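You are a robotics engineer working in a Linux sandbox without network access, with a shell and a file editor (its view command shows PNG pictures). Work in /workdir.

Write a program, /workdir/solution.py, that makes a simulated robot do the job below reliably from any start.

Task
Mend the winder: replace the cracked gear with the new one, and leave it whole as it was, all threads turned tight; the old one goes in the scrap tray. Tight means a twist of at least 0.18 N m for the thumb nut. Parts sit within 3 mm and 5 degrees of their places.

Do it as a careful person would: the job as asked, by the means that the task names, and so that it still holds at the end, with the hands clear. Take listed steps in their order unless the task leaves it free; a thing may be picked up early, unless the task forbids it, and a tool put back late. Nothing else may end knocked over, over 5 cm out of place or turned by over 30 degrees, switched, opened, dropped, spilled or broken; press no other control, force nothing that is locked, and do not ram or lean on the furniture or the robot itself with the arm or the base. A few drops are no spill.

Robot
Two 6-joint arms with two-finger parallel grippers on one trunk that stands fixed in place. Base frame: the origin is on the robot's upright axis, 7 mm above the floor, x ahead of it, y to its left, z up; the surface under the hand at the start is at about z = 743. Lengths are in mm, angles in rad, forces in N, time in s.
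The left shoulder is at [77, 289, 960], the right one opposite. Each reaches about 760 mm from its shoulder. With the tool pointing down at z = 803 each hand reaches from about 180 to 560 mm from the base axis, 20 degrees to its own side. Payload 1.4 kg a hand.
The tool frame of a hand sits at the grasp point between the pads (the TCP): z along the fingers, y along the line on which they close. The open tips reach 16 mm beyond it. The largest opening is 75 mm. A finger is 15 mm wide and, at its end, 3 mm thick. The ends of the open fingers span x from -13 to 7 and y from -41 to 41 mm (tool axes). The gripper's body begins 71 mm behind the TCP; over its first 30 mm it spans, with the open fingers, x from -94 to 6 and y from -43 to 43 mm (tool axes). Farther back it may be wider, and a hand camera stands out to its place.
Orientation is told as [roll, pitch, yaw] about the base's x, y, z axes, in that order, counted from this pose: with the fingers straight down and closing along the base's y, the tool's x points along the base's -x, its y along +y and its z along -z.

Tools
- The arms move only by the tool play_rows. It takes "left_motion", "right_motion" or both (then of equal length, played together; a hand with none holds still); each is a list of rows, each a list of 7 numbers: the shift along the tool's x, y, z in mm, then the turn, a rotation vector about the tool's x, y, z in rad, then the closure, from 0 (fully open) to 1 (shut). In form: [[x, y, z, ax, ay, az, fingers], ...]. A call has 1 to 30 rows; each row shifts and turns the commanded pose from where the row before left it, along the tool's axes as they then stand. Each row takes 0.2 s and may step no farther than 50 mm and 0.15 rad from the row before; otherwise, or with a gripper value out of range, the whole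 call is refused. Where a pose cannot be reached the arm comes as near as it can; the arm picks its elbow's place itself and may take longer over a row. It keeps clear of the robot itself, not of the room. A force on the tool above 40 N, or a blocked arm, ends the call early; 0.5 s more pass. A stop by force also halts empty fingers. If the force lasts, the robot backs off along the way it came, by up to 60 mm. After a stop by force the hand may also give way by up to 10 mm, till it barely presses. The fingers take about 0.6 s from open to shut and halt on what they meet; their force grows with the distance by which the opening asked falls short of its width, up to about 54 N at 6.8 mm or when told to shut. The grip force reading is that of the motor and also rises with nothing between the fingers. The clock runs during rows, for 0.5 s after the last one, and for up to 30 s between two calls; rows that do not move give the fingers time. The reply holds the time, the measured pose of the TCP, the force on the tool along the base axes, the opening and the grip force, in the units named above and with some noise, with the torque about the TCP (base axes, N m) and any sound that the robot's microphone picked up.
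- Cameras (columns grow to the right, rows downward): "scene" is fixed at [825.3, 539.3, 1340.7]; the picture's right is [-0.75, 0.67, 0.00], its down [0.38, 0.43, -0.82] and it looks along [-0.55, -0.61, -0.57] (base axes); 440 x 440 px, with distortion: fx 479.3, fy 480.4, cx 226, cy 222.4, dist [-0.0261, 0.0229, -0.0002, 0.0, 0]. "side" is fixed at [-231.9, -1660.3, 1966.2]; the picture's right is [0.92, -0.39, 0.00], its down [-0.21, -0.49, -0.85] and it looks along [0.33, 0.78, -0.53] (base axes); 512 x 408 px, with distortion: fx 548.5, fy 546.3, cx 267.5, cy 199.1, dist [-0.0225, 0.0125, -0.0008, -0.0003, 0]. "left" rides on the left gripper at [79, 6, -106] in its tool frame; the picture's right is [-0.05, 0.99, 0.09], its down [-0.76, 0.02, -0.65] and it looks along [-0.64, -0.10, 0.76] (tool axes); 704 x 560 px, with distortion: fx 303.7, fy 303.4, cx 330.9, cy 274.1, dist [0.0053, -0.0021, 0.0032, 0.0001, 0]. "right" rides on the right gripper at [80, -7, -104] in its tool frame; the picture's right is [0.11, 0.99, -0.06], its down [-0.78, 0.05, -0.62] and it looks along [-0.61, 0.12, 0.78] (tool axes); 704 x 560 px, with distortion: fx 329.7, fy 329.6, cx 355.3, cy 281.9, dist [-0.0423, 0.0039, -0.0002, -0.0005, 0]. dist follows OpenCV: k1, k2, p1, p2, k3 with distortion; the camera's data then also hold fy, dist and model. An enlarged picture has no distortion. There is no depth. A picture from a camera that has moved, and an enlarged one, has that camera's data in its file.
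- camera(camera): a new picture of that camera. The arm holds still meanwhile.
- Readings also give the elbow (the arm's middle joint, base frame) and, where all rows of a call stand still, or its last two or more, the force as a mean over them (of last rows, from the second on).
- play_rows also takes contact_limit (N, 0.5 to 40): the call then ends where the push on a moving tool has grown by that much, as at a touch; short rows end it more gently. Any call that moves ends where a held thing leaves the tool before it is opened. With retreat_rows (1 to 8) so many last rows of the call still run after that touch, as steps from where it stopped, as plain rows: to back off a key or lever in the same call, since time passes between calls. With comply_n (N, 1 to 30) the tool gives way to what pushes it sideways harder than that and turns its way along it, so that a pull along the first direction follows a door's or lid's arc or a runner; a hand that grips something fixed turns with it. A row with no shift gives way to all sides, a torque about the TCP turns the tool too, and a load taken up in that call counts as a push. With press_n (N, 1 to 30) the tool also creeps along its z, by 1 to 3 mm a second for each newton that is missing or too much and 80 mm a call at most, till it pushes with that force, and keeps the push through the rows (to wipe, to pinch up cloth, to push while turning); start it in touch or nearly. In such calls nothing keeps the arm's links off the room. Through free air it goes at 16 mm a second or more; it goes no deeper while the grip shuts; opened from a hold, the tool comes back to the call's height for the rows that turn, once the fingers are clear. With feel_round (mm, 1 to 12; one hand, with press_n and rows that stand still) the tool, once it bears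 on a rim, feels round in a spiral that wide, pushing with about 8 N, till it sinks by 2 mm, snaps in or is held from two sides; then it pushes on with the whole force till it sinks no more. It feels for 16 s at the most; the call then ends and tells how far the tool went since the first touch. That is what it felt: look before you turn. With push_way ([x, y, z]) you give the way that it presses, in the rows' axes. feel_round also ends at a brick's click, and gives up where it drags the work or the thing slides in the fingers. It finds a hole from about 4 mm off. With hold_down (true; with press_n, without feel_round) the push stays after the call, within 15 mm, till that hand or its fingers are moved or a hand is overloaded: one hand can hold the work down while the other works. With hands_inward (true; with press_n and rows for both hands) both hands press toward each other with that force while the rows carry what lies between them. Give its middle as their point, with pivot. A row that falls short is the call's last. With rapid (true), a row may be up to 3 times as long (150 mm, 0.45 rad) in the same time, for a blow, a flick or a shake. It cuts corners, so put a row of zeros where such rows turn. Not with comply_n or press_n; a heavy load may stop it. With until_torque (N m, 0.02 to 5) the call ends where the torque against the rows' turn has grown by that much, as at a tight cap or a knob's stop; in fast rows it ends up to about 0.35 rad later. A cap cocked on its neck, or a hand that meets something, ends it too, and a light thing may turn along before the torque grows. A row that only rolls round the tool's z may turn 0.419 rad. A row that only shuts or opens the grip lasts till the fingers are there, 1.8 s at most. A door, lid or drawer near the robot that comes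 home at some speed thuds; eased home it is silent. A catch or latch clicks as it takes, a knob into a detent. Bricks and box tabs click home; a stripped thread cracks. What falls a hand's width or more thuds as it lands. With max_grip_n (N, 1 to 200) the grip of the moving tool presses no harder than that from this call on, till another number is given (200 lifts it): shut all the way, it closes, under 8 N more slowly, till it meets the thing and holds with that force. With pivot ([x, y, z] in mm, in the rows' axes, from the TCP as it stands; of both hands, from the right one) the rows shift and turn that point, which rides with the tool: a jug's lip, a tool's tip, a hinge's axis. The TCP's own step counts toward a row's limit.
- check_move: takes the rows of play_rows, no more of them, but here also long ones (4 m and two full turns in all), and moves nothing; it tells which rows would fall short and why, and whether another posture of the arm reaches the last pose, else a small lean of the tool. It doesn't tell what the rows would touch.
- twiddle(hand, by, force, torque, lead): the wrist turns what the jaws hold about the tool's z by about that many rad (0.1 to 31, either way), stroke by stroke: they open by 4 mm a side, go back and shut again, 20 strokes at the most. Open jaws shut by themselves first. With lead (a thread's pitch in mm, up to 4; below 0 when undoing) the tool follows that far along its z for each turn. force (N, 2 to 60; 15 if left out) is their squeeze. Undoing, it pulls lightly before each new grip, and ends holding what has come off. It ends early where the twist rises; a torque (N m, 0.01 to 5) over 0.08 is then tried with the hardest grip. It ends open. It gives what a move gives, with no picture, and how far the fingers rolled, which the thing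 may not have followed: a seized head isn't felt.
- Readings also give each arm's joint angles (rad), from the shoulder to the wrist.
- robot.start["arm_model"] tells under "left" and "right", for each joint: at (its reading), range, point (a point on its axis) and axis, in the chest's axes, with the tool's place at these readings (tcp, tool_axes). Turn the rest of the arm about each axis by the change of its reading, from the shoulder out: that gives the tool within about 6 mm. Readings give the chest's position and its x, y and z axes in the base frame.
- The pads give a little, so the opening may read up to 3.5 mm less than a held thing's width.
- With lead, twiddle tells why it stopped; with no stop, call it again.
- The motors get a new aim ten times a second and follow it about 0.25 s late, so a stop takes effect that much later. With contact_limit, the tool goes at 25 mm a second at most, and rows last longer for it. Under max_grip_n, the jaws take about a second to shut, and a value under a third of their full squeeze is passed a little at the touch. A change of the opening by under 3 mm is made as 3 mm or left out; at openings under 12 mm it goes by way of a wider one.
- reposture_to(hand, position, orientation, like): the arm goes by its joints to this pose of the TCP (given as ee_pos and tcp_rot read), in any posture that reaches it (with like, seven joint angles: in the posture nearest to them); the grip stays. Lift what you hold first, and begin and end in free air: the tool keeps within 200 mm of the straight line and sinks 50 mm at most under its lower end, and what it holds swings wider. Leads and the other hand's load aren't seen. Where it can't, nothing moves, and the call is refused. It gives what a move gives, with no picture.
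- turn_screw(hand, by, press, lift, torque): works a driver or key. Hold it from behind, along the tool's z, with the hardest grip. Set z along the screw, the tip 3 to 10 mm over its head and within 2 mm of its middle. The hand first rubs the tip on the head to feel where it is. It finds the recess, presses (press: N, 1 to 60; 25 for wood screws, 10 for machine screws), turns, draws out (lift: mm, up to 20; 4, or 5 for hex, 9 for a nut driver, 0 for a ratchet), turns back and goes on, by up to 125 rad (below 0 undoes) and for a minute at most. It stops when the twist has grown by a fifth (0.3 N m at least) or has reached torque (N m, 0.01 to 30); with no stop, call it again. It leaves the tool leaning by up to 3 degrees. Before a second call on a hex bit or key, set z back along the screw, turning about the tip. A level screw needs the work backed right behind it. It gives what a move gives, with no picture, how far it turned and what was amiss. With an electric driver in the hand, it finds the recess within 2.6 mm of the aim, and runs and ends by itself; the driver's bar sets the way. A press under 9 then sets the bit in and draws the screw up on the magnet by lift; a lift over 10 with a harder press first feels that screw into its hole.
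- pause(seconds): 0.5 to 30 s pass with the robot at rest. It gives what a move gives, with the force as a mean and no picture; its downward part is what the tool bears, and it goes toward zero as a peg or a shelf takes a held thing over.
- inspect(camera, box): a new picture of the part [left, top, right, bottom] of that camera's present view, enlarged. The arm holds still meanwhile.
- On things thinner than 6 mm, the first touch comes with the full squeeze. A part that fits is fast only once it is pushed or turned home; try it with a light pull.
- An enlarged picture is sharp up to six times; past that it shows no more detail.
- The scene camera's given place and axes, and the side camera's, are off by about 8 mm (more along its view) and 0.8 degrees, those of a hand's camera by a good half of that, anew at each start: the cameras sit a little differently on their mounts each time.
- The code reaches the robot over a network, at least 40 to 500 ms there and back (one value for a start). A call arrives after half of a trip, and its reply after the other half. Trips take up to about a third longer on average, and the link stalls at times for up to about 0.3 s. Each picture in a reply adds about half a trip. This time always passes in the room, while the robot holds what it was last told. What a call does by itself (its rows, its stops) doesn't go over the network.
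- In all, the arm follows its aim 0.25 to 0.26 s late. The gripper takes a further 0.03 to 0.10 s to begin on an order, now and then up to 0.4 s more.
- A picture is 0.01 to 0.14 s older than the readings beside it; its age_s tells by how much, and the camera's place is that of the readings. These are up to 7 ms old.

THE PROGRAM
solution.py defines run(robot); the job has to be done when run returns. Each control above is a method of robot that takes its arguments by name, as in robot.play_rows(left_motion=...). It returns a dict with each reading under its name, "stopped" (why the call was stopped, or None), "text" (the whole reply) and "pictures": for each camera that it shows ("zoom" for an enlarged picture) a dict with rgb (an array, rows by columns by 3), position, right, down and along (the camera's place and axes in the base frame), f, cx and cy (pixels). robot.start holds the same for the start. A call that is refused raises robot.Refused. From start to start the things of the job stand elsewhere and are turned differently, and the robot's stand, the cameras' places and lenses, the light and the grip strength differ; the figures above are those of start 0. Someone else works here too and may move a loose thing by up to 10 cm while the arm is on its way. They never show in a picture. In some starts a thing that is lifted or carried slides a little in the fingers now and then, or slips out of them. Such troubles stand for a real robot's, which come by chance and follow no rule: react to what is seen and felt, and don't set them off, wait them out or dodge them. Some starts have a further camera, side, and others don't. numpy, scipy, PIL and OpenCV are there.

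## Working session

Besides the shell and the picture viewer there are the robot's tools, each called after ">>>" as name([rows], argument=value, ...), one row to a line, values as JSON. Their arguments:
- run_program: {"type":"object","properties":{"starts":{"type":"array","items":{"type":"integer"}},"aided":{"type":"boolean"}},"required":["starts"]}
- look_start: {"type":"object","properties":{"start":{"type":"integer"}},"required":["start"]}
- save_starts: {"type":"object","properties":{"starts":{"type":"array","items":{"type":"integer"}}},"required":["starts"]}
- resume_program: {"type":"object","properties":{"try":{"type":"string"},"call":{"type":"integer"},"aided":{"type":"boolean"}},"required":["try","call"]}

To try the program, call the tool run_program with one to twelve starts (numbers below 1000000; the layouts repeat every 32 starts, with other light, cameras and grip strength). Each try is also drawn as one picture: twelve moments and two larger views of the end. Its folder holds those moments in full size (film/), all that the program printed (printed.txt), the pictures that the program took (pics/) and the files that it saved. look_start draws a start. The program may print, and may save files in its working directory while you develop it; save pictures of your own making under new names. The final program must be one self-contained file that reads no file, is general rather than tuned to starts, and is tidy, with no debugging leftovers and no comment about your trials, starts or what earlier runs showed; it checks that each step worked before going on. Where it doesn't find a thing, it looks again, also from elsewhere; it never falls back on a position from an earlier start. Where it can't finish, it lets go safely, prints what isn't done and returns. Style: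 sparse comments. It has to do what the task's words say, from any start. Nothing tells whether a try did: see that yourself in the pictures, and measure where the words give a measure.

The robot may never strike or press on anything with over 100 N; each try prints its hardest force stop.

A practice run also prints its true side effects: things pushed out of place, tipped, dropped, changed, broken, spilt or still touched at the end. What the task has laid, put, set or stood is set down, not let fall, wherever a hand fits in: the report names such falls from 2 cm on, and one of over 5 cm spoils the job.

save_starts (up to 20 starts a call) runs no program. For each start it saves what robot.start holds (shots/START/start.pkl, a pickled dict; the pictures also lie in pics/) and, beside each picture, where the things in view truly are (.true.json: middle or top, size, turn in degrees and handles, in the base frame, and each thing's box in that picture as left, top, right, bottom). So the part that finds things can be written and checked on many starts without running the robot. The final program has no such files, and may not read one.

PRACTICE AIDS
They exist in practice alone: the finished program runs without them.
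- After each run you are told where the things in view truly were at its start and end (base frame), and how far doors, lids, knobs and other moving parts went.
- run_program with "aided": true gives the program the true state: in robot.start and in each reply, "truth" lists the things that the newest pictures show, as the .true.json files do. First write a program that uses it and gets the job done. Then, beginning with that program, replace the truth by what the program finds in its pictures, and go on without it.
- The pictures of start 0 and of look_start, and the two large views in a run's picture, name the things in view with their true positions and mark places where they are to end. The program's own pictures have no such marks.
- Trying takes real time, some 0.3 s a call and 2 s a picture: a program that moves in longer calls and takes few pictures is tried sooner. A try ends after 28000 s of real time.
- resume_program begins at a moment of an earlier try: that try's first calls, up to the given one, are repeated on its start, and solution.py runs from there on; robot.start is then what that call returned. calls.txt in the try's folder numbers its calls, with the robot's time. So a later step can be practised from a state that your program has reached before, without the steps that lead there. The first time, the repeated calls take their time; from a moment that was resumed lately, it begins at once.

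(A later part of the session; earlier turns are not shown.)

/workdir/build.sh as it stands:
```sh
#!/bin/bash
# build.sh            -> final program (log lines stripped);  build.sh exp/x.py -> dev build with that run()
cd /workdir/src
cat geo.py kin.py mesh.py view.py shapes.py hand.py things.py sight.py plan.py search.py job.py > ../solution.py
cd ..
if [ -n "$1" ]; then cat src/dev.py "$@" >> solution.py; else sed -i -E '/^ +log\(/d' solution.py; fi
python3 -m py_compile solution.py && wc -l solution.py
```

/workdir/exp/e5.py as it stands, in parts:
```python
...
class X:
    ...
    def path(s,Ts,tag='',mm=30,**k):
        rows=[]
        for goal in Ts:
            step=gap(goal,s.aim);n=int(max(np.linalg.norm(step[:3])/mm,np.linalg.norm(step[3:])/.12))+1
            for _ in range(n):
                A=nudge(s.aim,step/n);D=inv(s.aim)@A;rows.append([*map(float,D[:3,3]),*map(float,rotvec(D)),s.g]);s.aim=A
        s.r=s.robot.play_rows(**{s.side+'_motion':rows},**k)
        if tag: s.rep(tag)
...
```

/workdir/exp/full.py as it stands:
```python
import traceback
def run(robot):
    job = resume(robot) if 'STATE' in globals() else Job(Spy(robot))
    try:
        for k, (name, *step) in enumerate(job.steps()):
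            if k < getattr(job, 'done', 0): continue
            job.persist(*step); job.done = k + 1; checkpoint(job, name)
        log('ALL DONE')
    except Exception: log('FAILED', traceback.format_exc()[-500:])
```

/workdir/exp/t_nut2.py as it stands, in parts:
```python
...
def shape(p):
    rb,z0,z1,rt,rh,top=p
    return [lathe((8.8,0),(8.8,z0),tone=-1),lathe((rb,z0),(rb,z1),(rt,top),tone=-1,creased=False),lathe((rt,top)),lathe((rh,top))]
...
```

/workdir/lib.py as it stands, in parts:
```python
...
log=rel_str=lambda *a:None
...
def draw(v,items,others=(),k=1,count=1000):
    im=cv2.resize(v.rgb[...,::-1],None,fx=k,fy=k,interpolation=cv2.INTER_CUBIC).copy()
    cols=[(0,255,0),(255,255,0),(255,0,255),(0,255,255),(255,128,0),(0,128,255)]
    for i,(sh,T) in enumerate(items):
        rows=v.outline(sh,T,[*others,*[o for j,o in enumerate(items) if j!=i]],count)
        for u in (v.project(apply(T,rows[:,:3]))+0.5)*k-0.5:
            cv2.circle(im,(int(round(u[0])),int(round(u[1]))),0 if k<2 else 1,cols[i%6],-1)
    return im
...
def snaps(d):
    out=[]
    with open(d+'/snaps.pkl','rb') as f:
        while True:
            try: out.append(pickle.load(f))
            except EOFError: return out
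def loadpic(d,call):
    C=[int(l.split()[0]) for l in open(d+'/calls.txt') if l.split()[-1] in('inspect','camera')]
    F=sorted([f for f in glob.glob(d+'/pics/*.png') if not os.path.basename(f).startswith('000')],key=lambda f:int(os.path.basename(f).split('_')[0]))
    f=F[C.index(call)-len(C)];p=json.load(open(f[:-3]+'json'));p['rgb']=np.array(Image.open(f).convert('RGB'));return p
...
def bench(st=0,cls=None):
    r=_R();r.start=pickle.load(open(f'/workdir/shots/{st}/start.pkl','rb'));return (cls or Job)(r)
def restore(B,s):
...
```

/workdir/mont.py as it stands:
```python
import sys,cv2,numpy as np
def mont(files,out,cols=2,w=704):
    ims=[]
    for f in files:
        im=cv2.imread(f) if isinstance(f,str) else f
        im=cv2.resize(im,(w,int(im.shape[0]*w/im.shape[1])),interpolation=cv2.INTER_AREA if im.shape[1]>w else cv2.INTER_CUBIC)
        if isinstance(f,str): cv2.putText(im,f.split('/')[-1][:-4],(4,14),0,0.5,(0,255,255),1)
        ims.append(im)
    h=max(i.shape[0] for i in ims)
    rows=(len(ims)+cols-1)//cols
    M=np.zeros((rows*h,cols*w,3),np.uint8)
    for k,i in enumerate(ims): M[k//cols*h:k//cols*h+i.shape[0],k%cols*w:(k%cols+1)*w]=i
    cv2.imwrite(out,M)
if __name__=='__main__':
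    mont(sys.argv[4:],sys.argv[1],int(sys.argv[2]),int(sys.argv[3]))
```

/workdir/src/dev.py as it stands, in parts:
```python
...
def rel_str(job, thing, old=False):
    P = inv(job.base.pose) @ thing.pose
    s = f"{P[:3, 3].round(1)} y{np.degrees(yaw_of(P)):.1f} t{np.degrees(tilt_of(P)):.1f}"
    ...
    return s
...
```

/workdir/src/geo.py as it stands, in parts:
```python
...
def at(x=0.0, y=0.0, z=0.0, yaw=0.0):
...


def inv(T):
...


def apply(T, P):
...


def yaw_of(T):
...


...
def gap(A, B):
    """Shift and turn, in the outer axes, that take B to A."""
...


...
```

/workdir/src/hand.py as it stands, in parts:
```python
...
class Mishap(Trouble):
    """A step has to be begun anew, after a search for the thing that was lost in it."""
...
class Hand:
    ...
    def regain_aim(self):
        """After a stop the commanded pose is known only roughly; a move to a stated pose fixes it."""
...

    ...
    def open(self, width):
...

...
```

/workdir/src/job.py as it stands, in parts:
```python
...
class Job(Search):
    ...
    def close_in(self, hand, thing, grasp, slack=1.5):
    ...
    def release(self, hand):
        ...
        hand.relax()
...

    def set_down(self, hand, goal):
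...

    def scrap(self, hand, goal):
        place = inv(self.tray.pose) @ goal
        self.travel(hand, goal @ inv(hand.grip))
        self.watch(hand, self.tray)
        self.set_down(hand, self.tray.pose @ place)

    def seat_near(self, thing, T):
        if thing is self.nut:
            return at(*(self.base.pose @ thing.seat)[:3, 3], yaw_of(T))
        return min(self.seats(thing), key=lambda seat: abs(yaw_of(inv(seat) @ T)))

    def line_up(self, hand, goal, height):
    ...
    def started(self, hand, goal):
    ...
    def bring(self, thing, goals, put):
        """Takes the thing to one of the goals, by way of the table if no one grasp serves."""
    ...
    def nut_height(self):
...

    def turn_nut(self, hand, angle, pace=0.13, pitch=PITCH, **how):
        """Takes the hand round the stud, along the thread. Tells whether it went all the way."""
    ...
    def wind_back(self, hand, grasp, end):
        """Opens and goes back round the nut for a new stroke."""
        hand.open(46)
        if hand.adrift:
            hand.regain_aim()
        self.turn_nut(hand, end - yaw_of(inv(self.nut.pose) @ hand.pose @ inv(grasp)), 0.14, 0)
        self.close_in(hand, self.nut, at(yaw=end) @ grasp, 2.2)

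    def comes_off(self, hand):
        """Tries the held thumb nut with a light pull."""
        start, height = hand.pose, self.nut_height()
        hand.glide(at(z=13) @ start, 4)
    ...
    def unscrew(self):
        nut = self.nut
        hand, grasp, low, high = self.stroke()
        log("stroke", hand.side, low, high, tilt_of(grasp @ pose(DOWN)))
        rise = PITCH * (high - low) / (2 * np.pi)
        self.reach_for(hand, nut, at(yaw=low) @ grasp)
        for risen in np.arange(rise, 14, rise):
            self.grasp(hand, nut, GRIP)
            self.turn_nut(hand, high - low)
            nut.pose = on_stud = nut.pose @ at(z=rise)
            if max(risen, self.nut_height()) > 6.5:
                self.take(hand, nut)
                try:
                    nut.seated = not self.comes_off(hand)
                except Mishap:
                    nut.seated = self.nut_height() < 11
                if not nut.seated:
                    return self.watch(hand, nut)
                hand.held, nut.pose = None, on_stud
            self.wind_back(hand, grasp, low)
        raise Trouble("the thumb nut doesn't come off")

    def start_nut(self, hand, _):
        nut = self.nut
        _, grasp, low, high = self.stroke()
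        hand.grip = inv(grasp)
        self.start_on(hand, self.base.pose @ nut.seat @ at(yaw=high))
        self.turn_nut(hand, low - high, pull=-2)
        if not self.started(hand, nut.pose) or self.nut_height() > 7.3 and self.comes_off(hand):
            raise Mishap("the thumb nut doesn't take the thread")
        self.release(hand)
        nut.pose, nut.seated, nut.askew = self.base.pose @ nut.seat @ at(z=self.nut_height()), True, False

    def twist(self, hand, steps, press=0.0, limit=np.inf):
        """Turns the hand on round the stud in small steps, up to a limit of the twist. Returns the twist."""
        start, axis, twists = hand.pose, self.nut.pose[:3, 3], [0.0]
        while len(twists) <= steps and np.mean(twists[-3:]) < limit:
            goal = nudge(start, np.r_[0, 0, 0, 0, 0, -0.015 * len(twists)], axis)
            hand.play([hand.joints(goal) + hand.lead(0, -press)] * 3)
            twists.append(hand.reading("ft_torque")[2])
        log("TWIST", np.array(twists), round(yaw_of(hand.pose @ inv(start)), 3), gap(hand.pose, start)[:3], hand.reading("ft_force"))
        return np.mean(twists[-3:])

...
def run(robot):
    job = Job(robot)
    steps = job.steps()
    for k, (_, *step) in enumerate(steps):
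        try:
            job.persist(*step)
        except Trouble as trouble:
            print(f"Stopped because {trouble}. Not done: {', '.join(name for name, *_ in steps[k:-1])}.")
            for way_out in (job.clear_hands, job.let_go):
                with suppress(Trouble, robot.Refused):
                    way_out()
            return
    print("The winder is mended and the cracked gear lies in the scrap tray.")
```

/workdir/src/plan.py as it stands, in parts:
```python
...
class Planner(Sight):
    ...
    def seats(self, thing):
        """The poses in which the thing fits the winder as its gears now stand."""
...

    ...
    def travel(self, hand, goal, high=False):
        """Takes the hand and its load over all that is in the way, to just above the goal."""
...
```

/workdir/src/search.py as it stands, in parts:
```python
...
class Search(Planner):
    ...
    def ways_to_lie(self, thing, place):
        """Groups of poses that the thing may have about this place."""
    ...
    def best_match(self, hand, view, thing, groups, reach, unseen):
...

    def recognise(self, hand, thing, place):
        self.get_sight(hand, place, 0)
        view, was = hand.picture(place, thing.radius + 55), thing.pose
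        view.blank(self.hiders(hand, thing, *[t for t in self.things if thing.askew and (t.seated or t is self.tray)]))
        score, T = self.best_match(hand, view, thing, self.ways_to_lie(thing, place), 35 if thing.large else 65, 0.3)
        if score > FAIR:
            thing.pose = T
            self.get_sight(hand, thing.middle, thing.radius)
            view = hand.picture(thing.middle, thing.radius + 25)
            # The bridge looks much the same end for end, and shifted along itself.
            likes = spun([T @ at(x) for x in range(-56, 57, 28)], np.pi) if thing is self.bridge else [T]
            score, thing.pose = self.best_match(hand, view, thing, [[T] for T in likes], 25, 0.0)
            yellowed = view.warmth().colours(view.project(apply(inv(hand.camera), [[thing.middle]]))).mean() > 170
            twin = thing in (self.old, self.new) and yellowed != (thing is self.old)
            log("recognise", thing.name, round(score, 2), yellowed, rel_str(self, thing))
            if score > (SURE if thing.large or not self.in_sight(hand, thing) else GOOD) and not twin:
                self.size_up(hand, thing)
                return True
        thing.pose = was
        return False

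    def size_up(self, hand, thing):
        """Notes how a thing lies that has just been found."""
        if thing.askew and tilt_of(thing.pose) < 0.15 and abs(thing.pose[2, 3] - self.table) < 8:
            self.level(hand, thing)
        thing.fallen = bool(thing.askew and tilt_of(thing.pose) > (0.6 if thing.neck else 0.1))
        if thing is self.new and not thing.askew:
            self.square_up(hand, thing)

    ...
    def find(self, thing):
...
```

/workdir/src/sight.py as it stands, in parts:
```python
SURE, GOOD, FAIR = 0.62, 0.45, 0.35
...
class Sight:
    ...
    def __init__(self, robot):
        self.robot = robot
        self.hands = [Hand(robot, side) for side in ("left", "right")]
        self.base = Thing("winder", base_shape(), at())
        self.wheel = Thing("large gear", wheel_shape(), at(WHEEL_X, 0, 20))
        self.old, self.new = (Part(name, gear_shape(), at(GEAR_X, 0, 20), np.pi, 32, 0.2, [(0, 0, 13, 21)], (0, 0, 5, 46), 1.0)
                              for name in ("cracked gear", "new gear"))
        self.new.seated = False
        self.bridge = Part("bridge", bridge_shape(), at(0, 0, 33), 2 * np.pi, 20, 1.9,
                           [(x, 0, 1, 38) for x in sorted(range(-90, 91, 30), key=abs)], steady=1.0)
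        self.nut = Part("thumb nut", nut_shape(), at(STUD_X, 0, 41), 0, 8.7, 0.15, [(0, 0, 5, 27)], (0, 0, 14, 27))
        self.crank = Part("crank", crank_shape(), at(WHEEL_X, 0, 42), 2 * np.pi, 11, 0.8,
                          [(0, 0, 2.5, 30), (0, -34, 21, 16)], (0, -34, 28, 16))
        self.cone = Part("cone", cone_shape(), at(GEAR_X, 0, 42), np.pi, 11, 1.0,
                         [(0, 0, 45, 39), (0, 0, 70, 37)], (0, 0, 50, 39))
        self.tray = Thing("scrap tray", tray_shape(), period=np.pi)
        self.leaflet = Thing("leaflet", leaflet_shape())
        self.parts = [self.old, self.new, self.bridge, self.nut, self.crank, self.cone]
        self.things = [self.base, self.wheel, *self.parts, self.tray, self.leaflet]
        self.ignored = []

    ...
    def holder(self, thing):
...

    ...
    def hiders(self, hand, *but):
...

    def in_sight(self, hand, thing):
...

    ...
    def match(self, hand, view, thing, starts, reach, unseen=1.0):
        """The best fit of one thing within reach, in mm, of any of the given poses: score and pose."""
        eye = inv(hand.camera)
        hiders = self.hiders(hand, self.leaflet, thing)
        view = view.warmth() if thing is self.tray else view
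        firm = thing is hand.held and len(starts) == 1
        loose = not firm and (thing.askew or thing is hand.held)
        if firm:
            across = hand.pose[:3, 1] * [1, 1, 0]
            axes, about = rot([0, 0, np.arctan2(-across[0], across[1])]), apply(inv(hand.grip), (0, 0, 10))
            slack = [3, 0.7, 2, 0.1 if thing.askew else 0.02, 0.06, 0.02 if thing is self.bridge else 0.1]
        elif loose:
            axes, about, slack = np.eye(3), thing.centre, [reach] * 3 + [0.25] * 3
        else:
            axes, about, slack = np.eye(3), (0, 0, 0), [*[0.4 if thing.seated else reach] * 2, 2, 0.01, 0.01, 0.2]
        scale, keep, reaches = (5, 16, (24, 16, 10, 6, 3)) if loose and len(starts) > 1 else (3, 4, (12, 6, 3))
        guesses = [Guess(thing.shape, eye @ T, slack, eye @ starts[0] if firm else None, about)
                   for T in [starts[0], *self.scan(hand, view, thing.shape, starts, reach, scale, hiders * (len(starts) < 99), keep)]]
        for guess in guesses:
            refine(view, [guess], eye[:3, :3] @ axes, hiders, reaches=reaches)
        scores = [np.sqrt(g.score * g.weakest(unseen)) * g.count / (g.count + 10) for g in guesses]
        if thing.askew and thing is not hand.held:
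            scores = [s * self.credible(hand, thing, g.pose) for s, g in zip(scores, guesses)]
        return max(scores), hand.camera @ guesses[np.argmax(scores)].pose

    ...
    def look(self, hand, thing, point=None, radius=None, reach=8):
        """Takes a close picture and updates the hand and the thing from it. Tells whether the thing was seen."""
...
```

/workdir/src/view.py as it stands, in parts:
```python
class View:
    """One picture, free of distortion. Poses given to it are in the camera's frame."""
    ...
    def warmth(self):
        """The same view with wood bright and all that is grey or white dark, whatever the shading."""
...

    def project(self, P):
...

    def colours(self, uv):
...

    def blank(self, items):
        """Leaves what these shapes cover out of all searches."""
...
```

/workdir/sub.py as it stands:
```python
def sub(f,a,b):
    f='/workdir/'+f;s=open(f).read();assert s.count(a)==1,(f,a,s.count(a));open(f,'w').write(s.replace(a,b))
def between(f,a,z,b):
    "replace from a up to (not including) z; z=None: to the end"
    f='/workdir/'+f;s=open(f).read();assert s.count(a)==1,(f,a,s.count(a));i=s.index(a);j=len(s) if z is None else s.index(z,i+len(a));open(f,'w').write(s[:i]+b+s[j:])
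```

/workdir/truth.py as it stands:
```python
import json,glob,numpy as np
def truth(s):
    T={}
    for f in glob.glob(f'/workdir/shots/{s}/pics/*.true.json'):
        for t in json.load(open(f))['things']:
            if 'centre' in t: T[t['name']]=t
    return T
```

View /tmp/m.png

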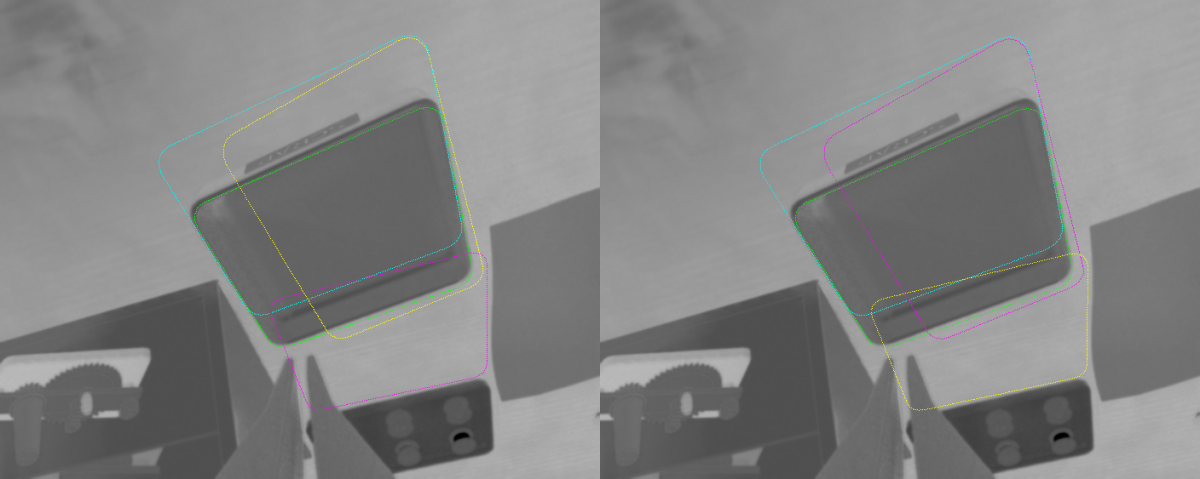

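```bash
cd /workdir && cat > /tmp/e.py <<'E'
from sub import *
sub('src/sight.py','''        scale, keep, reaches = (5, 16, (24, 16, 10, 6, 3)) if loose and len(starts) > 1 else (3, 4, (12, 6, 3))
''','''        scale, keep = (5, 16) if loose and len(starts) > 1 else (3, 4)
        reaches = (24, 16, 10, 6, 3) if scale > 3 or thing is self.tray else (12, 6, 3)
''')
between('src/search.py','''            yellowed = view.warmth()''','''                self.size_up(hand, thing)''','''            log("recognise", thing.name, round(score, 2), self.colour_fits(hand, view, thing), rel_str(self, thing))
            if score > (SURE if thing.large or not self.in_sight(hand, thing) else GOOD) and self.colour_fits(hand, view, thing):
''')
sub('src/search.py','''    def size_up(self''','''    def colour_fits(self, hand, view, thing):
        """Tells like shapes apart: the scrap tray is bare steel, not green, and the cracked gear has yellowed."""
        T = inv(hand.camera) @ thing.pose
        if thing is self.tray:
            red, green, _ = view.colours(view.project(apply(T, [0.7 * thing.points])))[0].T
            return np.quantile((green - red) / (green + red + 20), 0.8) < 0.05
        yellowed = view.warmth().colours(view.project(apply(T, [[thing.centre]]))).mean() > 170
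        return thing not in (self.old, self.new) or yellowed == (thing is self.old)

    def size_up(self''')
between('src/job.py','''    def scrap(self''','''    def seat_near''','''    def scrap(self, hand, goal):
        was = self.tray.pose
        self.travel(hand, at(z=90) @ goal @ inv(hand.grip))
        if not self.look(hand, self.tray, reach=20):
            self.find(self.tray)
        shift = gap(self.tray.pose, was)[:3]
        if np.linalg.norm(shift) > 30:
            raise Mishap("the scrap tray has been moved")
        self.set_down(hand, at(*shift) @ goal)

''')
between('src/job.py','''        if hand.adrift:
            hand.regain_aim()
        self.turn_nut(hand, end''','''        self.close_in(hand, self.nut, at(yaw=end)''','''        if hand.adrift:
            hand.regain_aim()
        here = inv(self.nut.pose) @ hand.pose @ inv(grasp)
        if np.linalg.norm(here[:2, 3]) < 15 and here[2, 3] > -3:
            self.turn_nut(hand, end - yaw_of(here), 0.14, 0, pull=0.5)
        else:
            self.travel(hand, self.nut.pose @ at(yaw=end) @ grasp)
''')
between('src/job.py','''        if not self.started(hand, nut.pose) or''','''    def twist(''','''        try:
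            if (not self.started(hand, nut.pose) or self.nut_height() > 7.3) and self.comes_off(hand):
                raise Mishap("the thumb nut doesn't take the thread")
        finally:
            if hand.held and self.nut_height() < 12:
                self.release(hand)

''')
sub('src/job.py','''        nut = self.nut
        if not nut.seated:
            self.bring(nut, self.seats(nut), self.start_nut)
''','''        nut = self.nut
        if self.holder(nut) or np.linalg.norm(gap(nut.pose, self.base.pose @ nut.seat)[:2]) > 5:
            self.bring(nut, self.seats(nut), self.start_nut)
        nut.pose, nut.seated, nut.askew = self.base.pose @ nut.seat @ at(z=self.nut_height()), True, False
''')
sub('src/sight.py','[(0, 0, 5, 27)]','[(0, 0, 6.5, 27)]')
E
./py /tmp/e.py; cat > /tmp/t14.py <<'E'
from lib import *
import re
out=[];ims=[];rng=np.random.default_rng(0)
for d in sorted(glob.glob('/workdir/runs/01[7-9]_*')+glob.glob('/workdir/runs/02[1-9]_*')+glob.glob('/workdir/runs/03*')):
    if not os.path.exists(d+'/log.txt'): continue
    st=int(d.split('start')[-1]);B=None
    for l in open(d+'/log.txt'):
        m=re.match(r'\[(\d+)\] recognise scrap tray ([\d.]+)',l)
        if m:
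          try:
            c=int(m[1]);B=B or bench(st%32);s=[s for s in snaps(d) if s['call']>=c][0];h=restore(B,s)
            if float(m[2])<.62: out.append(f'({st}:{m[2]})');continue
            v=View(loadpic(d,c));T=inv(h.camera)@B.tray.pose
            r,g,b=v.colours(v.project(apply(T,[.7*B.tray.points])))[0].T
            v.blank(B.hiders(h,B.tray))
            sc=B.best_match(h,v,B.tray,B.ways_to_lie(B.tray,B.tray.middle+rng.uniform(-60,60,3)),35,.3)[0]
            out.append(f'{st}:{m[2][1:]}/{sc*100:.0f}/{100*np.quantile((g-r)/(g+r+20),.8):.0f}')
          except Exception as e: out.append(f'{st}:E')
print(' '.join(out))
E
timeout 550 ./py /tmp/t14.py 2>&1 | head -c 4000
```

```text
(0:0.28) 0:.81/65/8 (12:0.0) (12:0.0) (12:0.0) (12:0.57) (12:0.57) (12:0.14) (12:0.14) 12:.86/0/-5 14:.87/0/-5 3:.85/0/-3 (5:0.1) (5:0.1) (5:0.39) (5:0.0) (5:0.0) (5:0.17) 5:.76/2/-6 7:.88/0/-17 1:.85/0/-6 10:.86/0/-6 11:.83/12/-18 12:.85/0/-8 13:.79/0/-20 15:.88/0/-24 2:.81/0/-19 4:.87/0/-8 5:.85/0/0 6:.87/0/-14 8:.73/0/-5 9:.91/0/-9 11:.82/12/-17 12:.86/0/-8 3:.86/4/-3 32:.88/49/2 33:.86/0/-5 38:.86/0/-22 39:.88/0/-16 4:.87/0/-8 45:.83/0/-18 46:.91/0/-4 47:.89/0/-19 (5:0.07) 5:.86/48/2 12:.85/86/-4 34:.83/84/-4 35:.84/85/-7 39:.87/87/-5 40:.81/82/-1 41:.9/17/-2 42:.86/87/2 45:.84/85/-3 65:.88/88/-0 66:.86/86/-6 68:.88/88/2 69:.88/89/-4 70:.87/87/-2 71:.87/87/-3 72:.77/78/-2 73:.86/87/-5 74:.84/86/-5 76:.86/86/-0 77:.78/18/-1 79:.86/85/-5 101:.87/88/-2 102:.85/86/0 103:.87/87/2 106:.87/88/-3 107:.74/76/-6 108:.8/80/-2 110:.86/85/-2 70:.87/87/-2 71:.86/86/-3 96:.86/87/-6 97:.86/86/-3 99:.85/9/-3 128:.88/88/-5 129:.87/87/-3 130:.85/85/-5 131:.87/88/-5 132:.86/86/-0 134:.86/87/-2 136:.87/86/-2 137:.85/85/-8 140:.88/88/-0 141:.85/86/0 143:.83/83/-1 141:.86/87/0 160:.87/87/-8 161:.88/89/2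 162:.88/88/-1 163:.88/89/-1 164:.87/87/0 166:.86/86/0 168:.77/77/-6 169:.84/85/-6 171:.78/79/-4 172:.88/88/-3 175:.9/90/-1 164:.87/87/0 171:.78/80/-4 192:.88/88/-3 193:.84/84/-2 194:.84/84/-4 195:.88/89/-5 197:.9/11/-6 197:.9/91/-6 198:.87/87/-3 199:.86/87/-3 200:.88/90/-4 202:.86/87/-5 206:.81/82/-7 171:.76/22/-4 (193:0.3) 193:.85/85/-3 198:.87/87/-3 206:.8/82/-7 196:.88/88/-2 201:.9/90/1 203:.84/83/-6 (204:0.06) (204:0.1) (204:0.03) (204:0.03) (204:0.01) 204:.89/89/-7 205:.88/89/1 207:.76/80/8 207:.84/12/-6 225:.89/89/0 227:.89/89/-2 230:.87/87/-7 231:.87/88/-2 234:.89/89/-3 235:.82/82/-3
```

```bash
cd /workdir && cat > /tmp/t14.py <<'E'
from lib import *
import re
out=[];ims=[];rng=np.random.default_rng(1)
for d in sorted(glob.glob('/workdir/runs/02[2-9]_*')+glob.glob('/workdir/runs/03*')):
    if not os.path.exists(d+'/log.txt'): continue
    st=int(d.split('start')[-1]);B=None
    for l in open(d+'/log.txt'):
        m=re.match(r'\[(\d+)\] recognise scrap tray ([\d.]+)',l)
        if m:
            c=int(m[1]);B=B or bench(st%32);s=[s for s in snaps(d) if s['call']>=c][0];h=restore(B,s)
            if float(m[2])<.62: continue
            v=View(loadpic(d,c));T=inv(h.camera)@B.tray.pose
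            r,g,b=v.colours(v.project(apply(T,[.7*B.tray.points])))[0].T
            out.append(f'{st}:{100*np.quantile((2*g-r-b)/(2*g+r+b+40),.8):.0f}')
            if st in (41,77,99,197,171,207) and len(ims)<8:
              v.blank(B.hiders(h,B.tray))
              for k in range(3):
                j=rng.uniform(-60,60,3);sc,T=B.best_match(h,v,B.tray,B.ways_to_lie(B.tray,B.tray.middle+j),35,.3)
                if sc<.5:
                    print(st,j.round(),sc);w=v.warmth();w.rgb=(w.smooth*(.6+.4*v.free[...,None])).clip(0,255).astype(np.uint8);ims.append(draw(w,[(B.tray.shape[:1],inv(h.camera)@T)]));break
print(' '.join(out));mont(ims,'/tmp/m.png',4,400)
E
timeout 550 ./py /tmp/t14.py 2>&1 | head -c 3000
```

```text
197 [-27. -59.  17.] 0.10116539214720312
12:2 34:2 35:-0 39:1 40:4 41:3 42:5 45:-0 65:0 66:0 68:3 69:1 70:1 71:2 72:4 73:0 74:1 76:2 77:2 79:1 101:2 102:2 103:3 106:0 107:1 108:1 110:3 70:1 71:2 96:-2 97:1 99:-1 128:-2 129:2 130:-1 131:-1 132:-0 134:-0 136:2 137:0 140:1 141:2 143:1 141:2 160:-1 161:2 162:1 163:1 164:2 166:3 168:-0 169:-2 171:-3 172:-0 175:2 164:2 171:-3 192:-1 193:3 194:3 195:0 197:0 197:0 198:-0 199:-1 200:1 202:-0 206:0 171:-3 193:4 198:-0 206:0 196:1 201:3 203:-0 204:-1 205:4 207:6 207:-2 225:0 227:1 230:-4 231:2 234:-1 235:-0
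```

View /tmp/m.png

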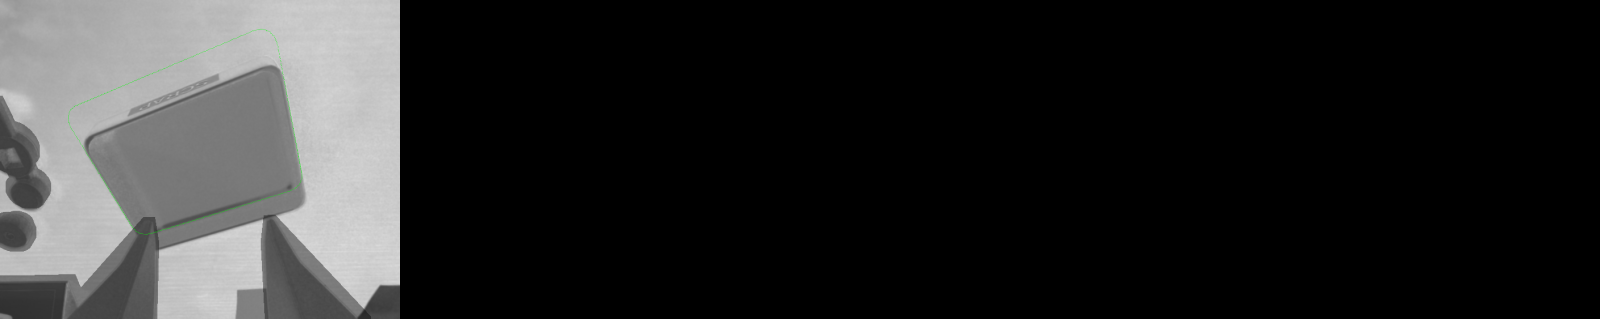

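```bash
cd /workdir && cat > /tmp/e.py <<'E'
from sub import *
sub('src/search.py','0.8) < 0.05','0.8) < 0.06')
sub('src/job.py','        except Trouble as trouble:\n            print','        except Exception as trouble:\n            print')
sub('src/job.py','with suppress(Trouble, robot.Refused):','with suppress(Exception):')
E
./py /tmp/e.py; cp -r src old/src32; ./build.sh exp/full.py
```

```text
2055 solution.py
```

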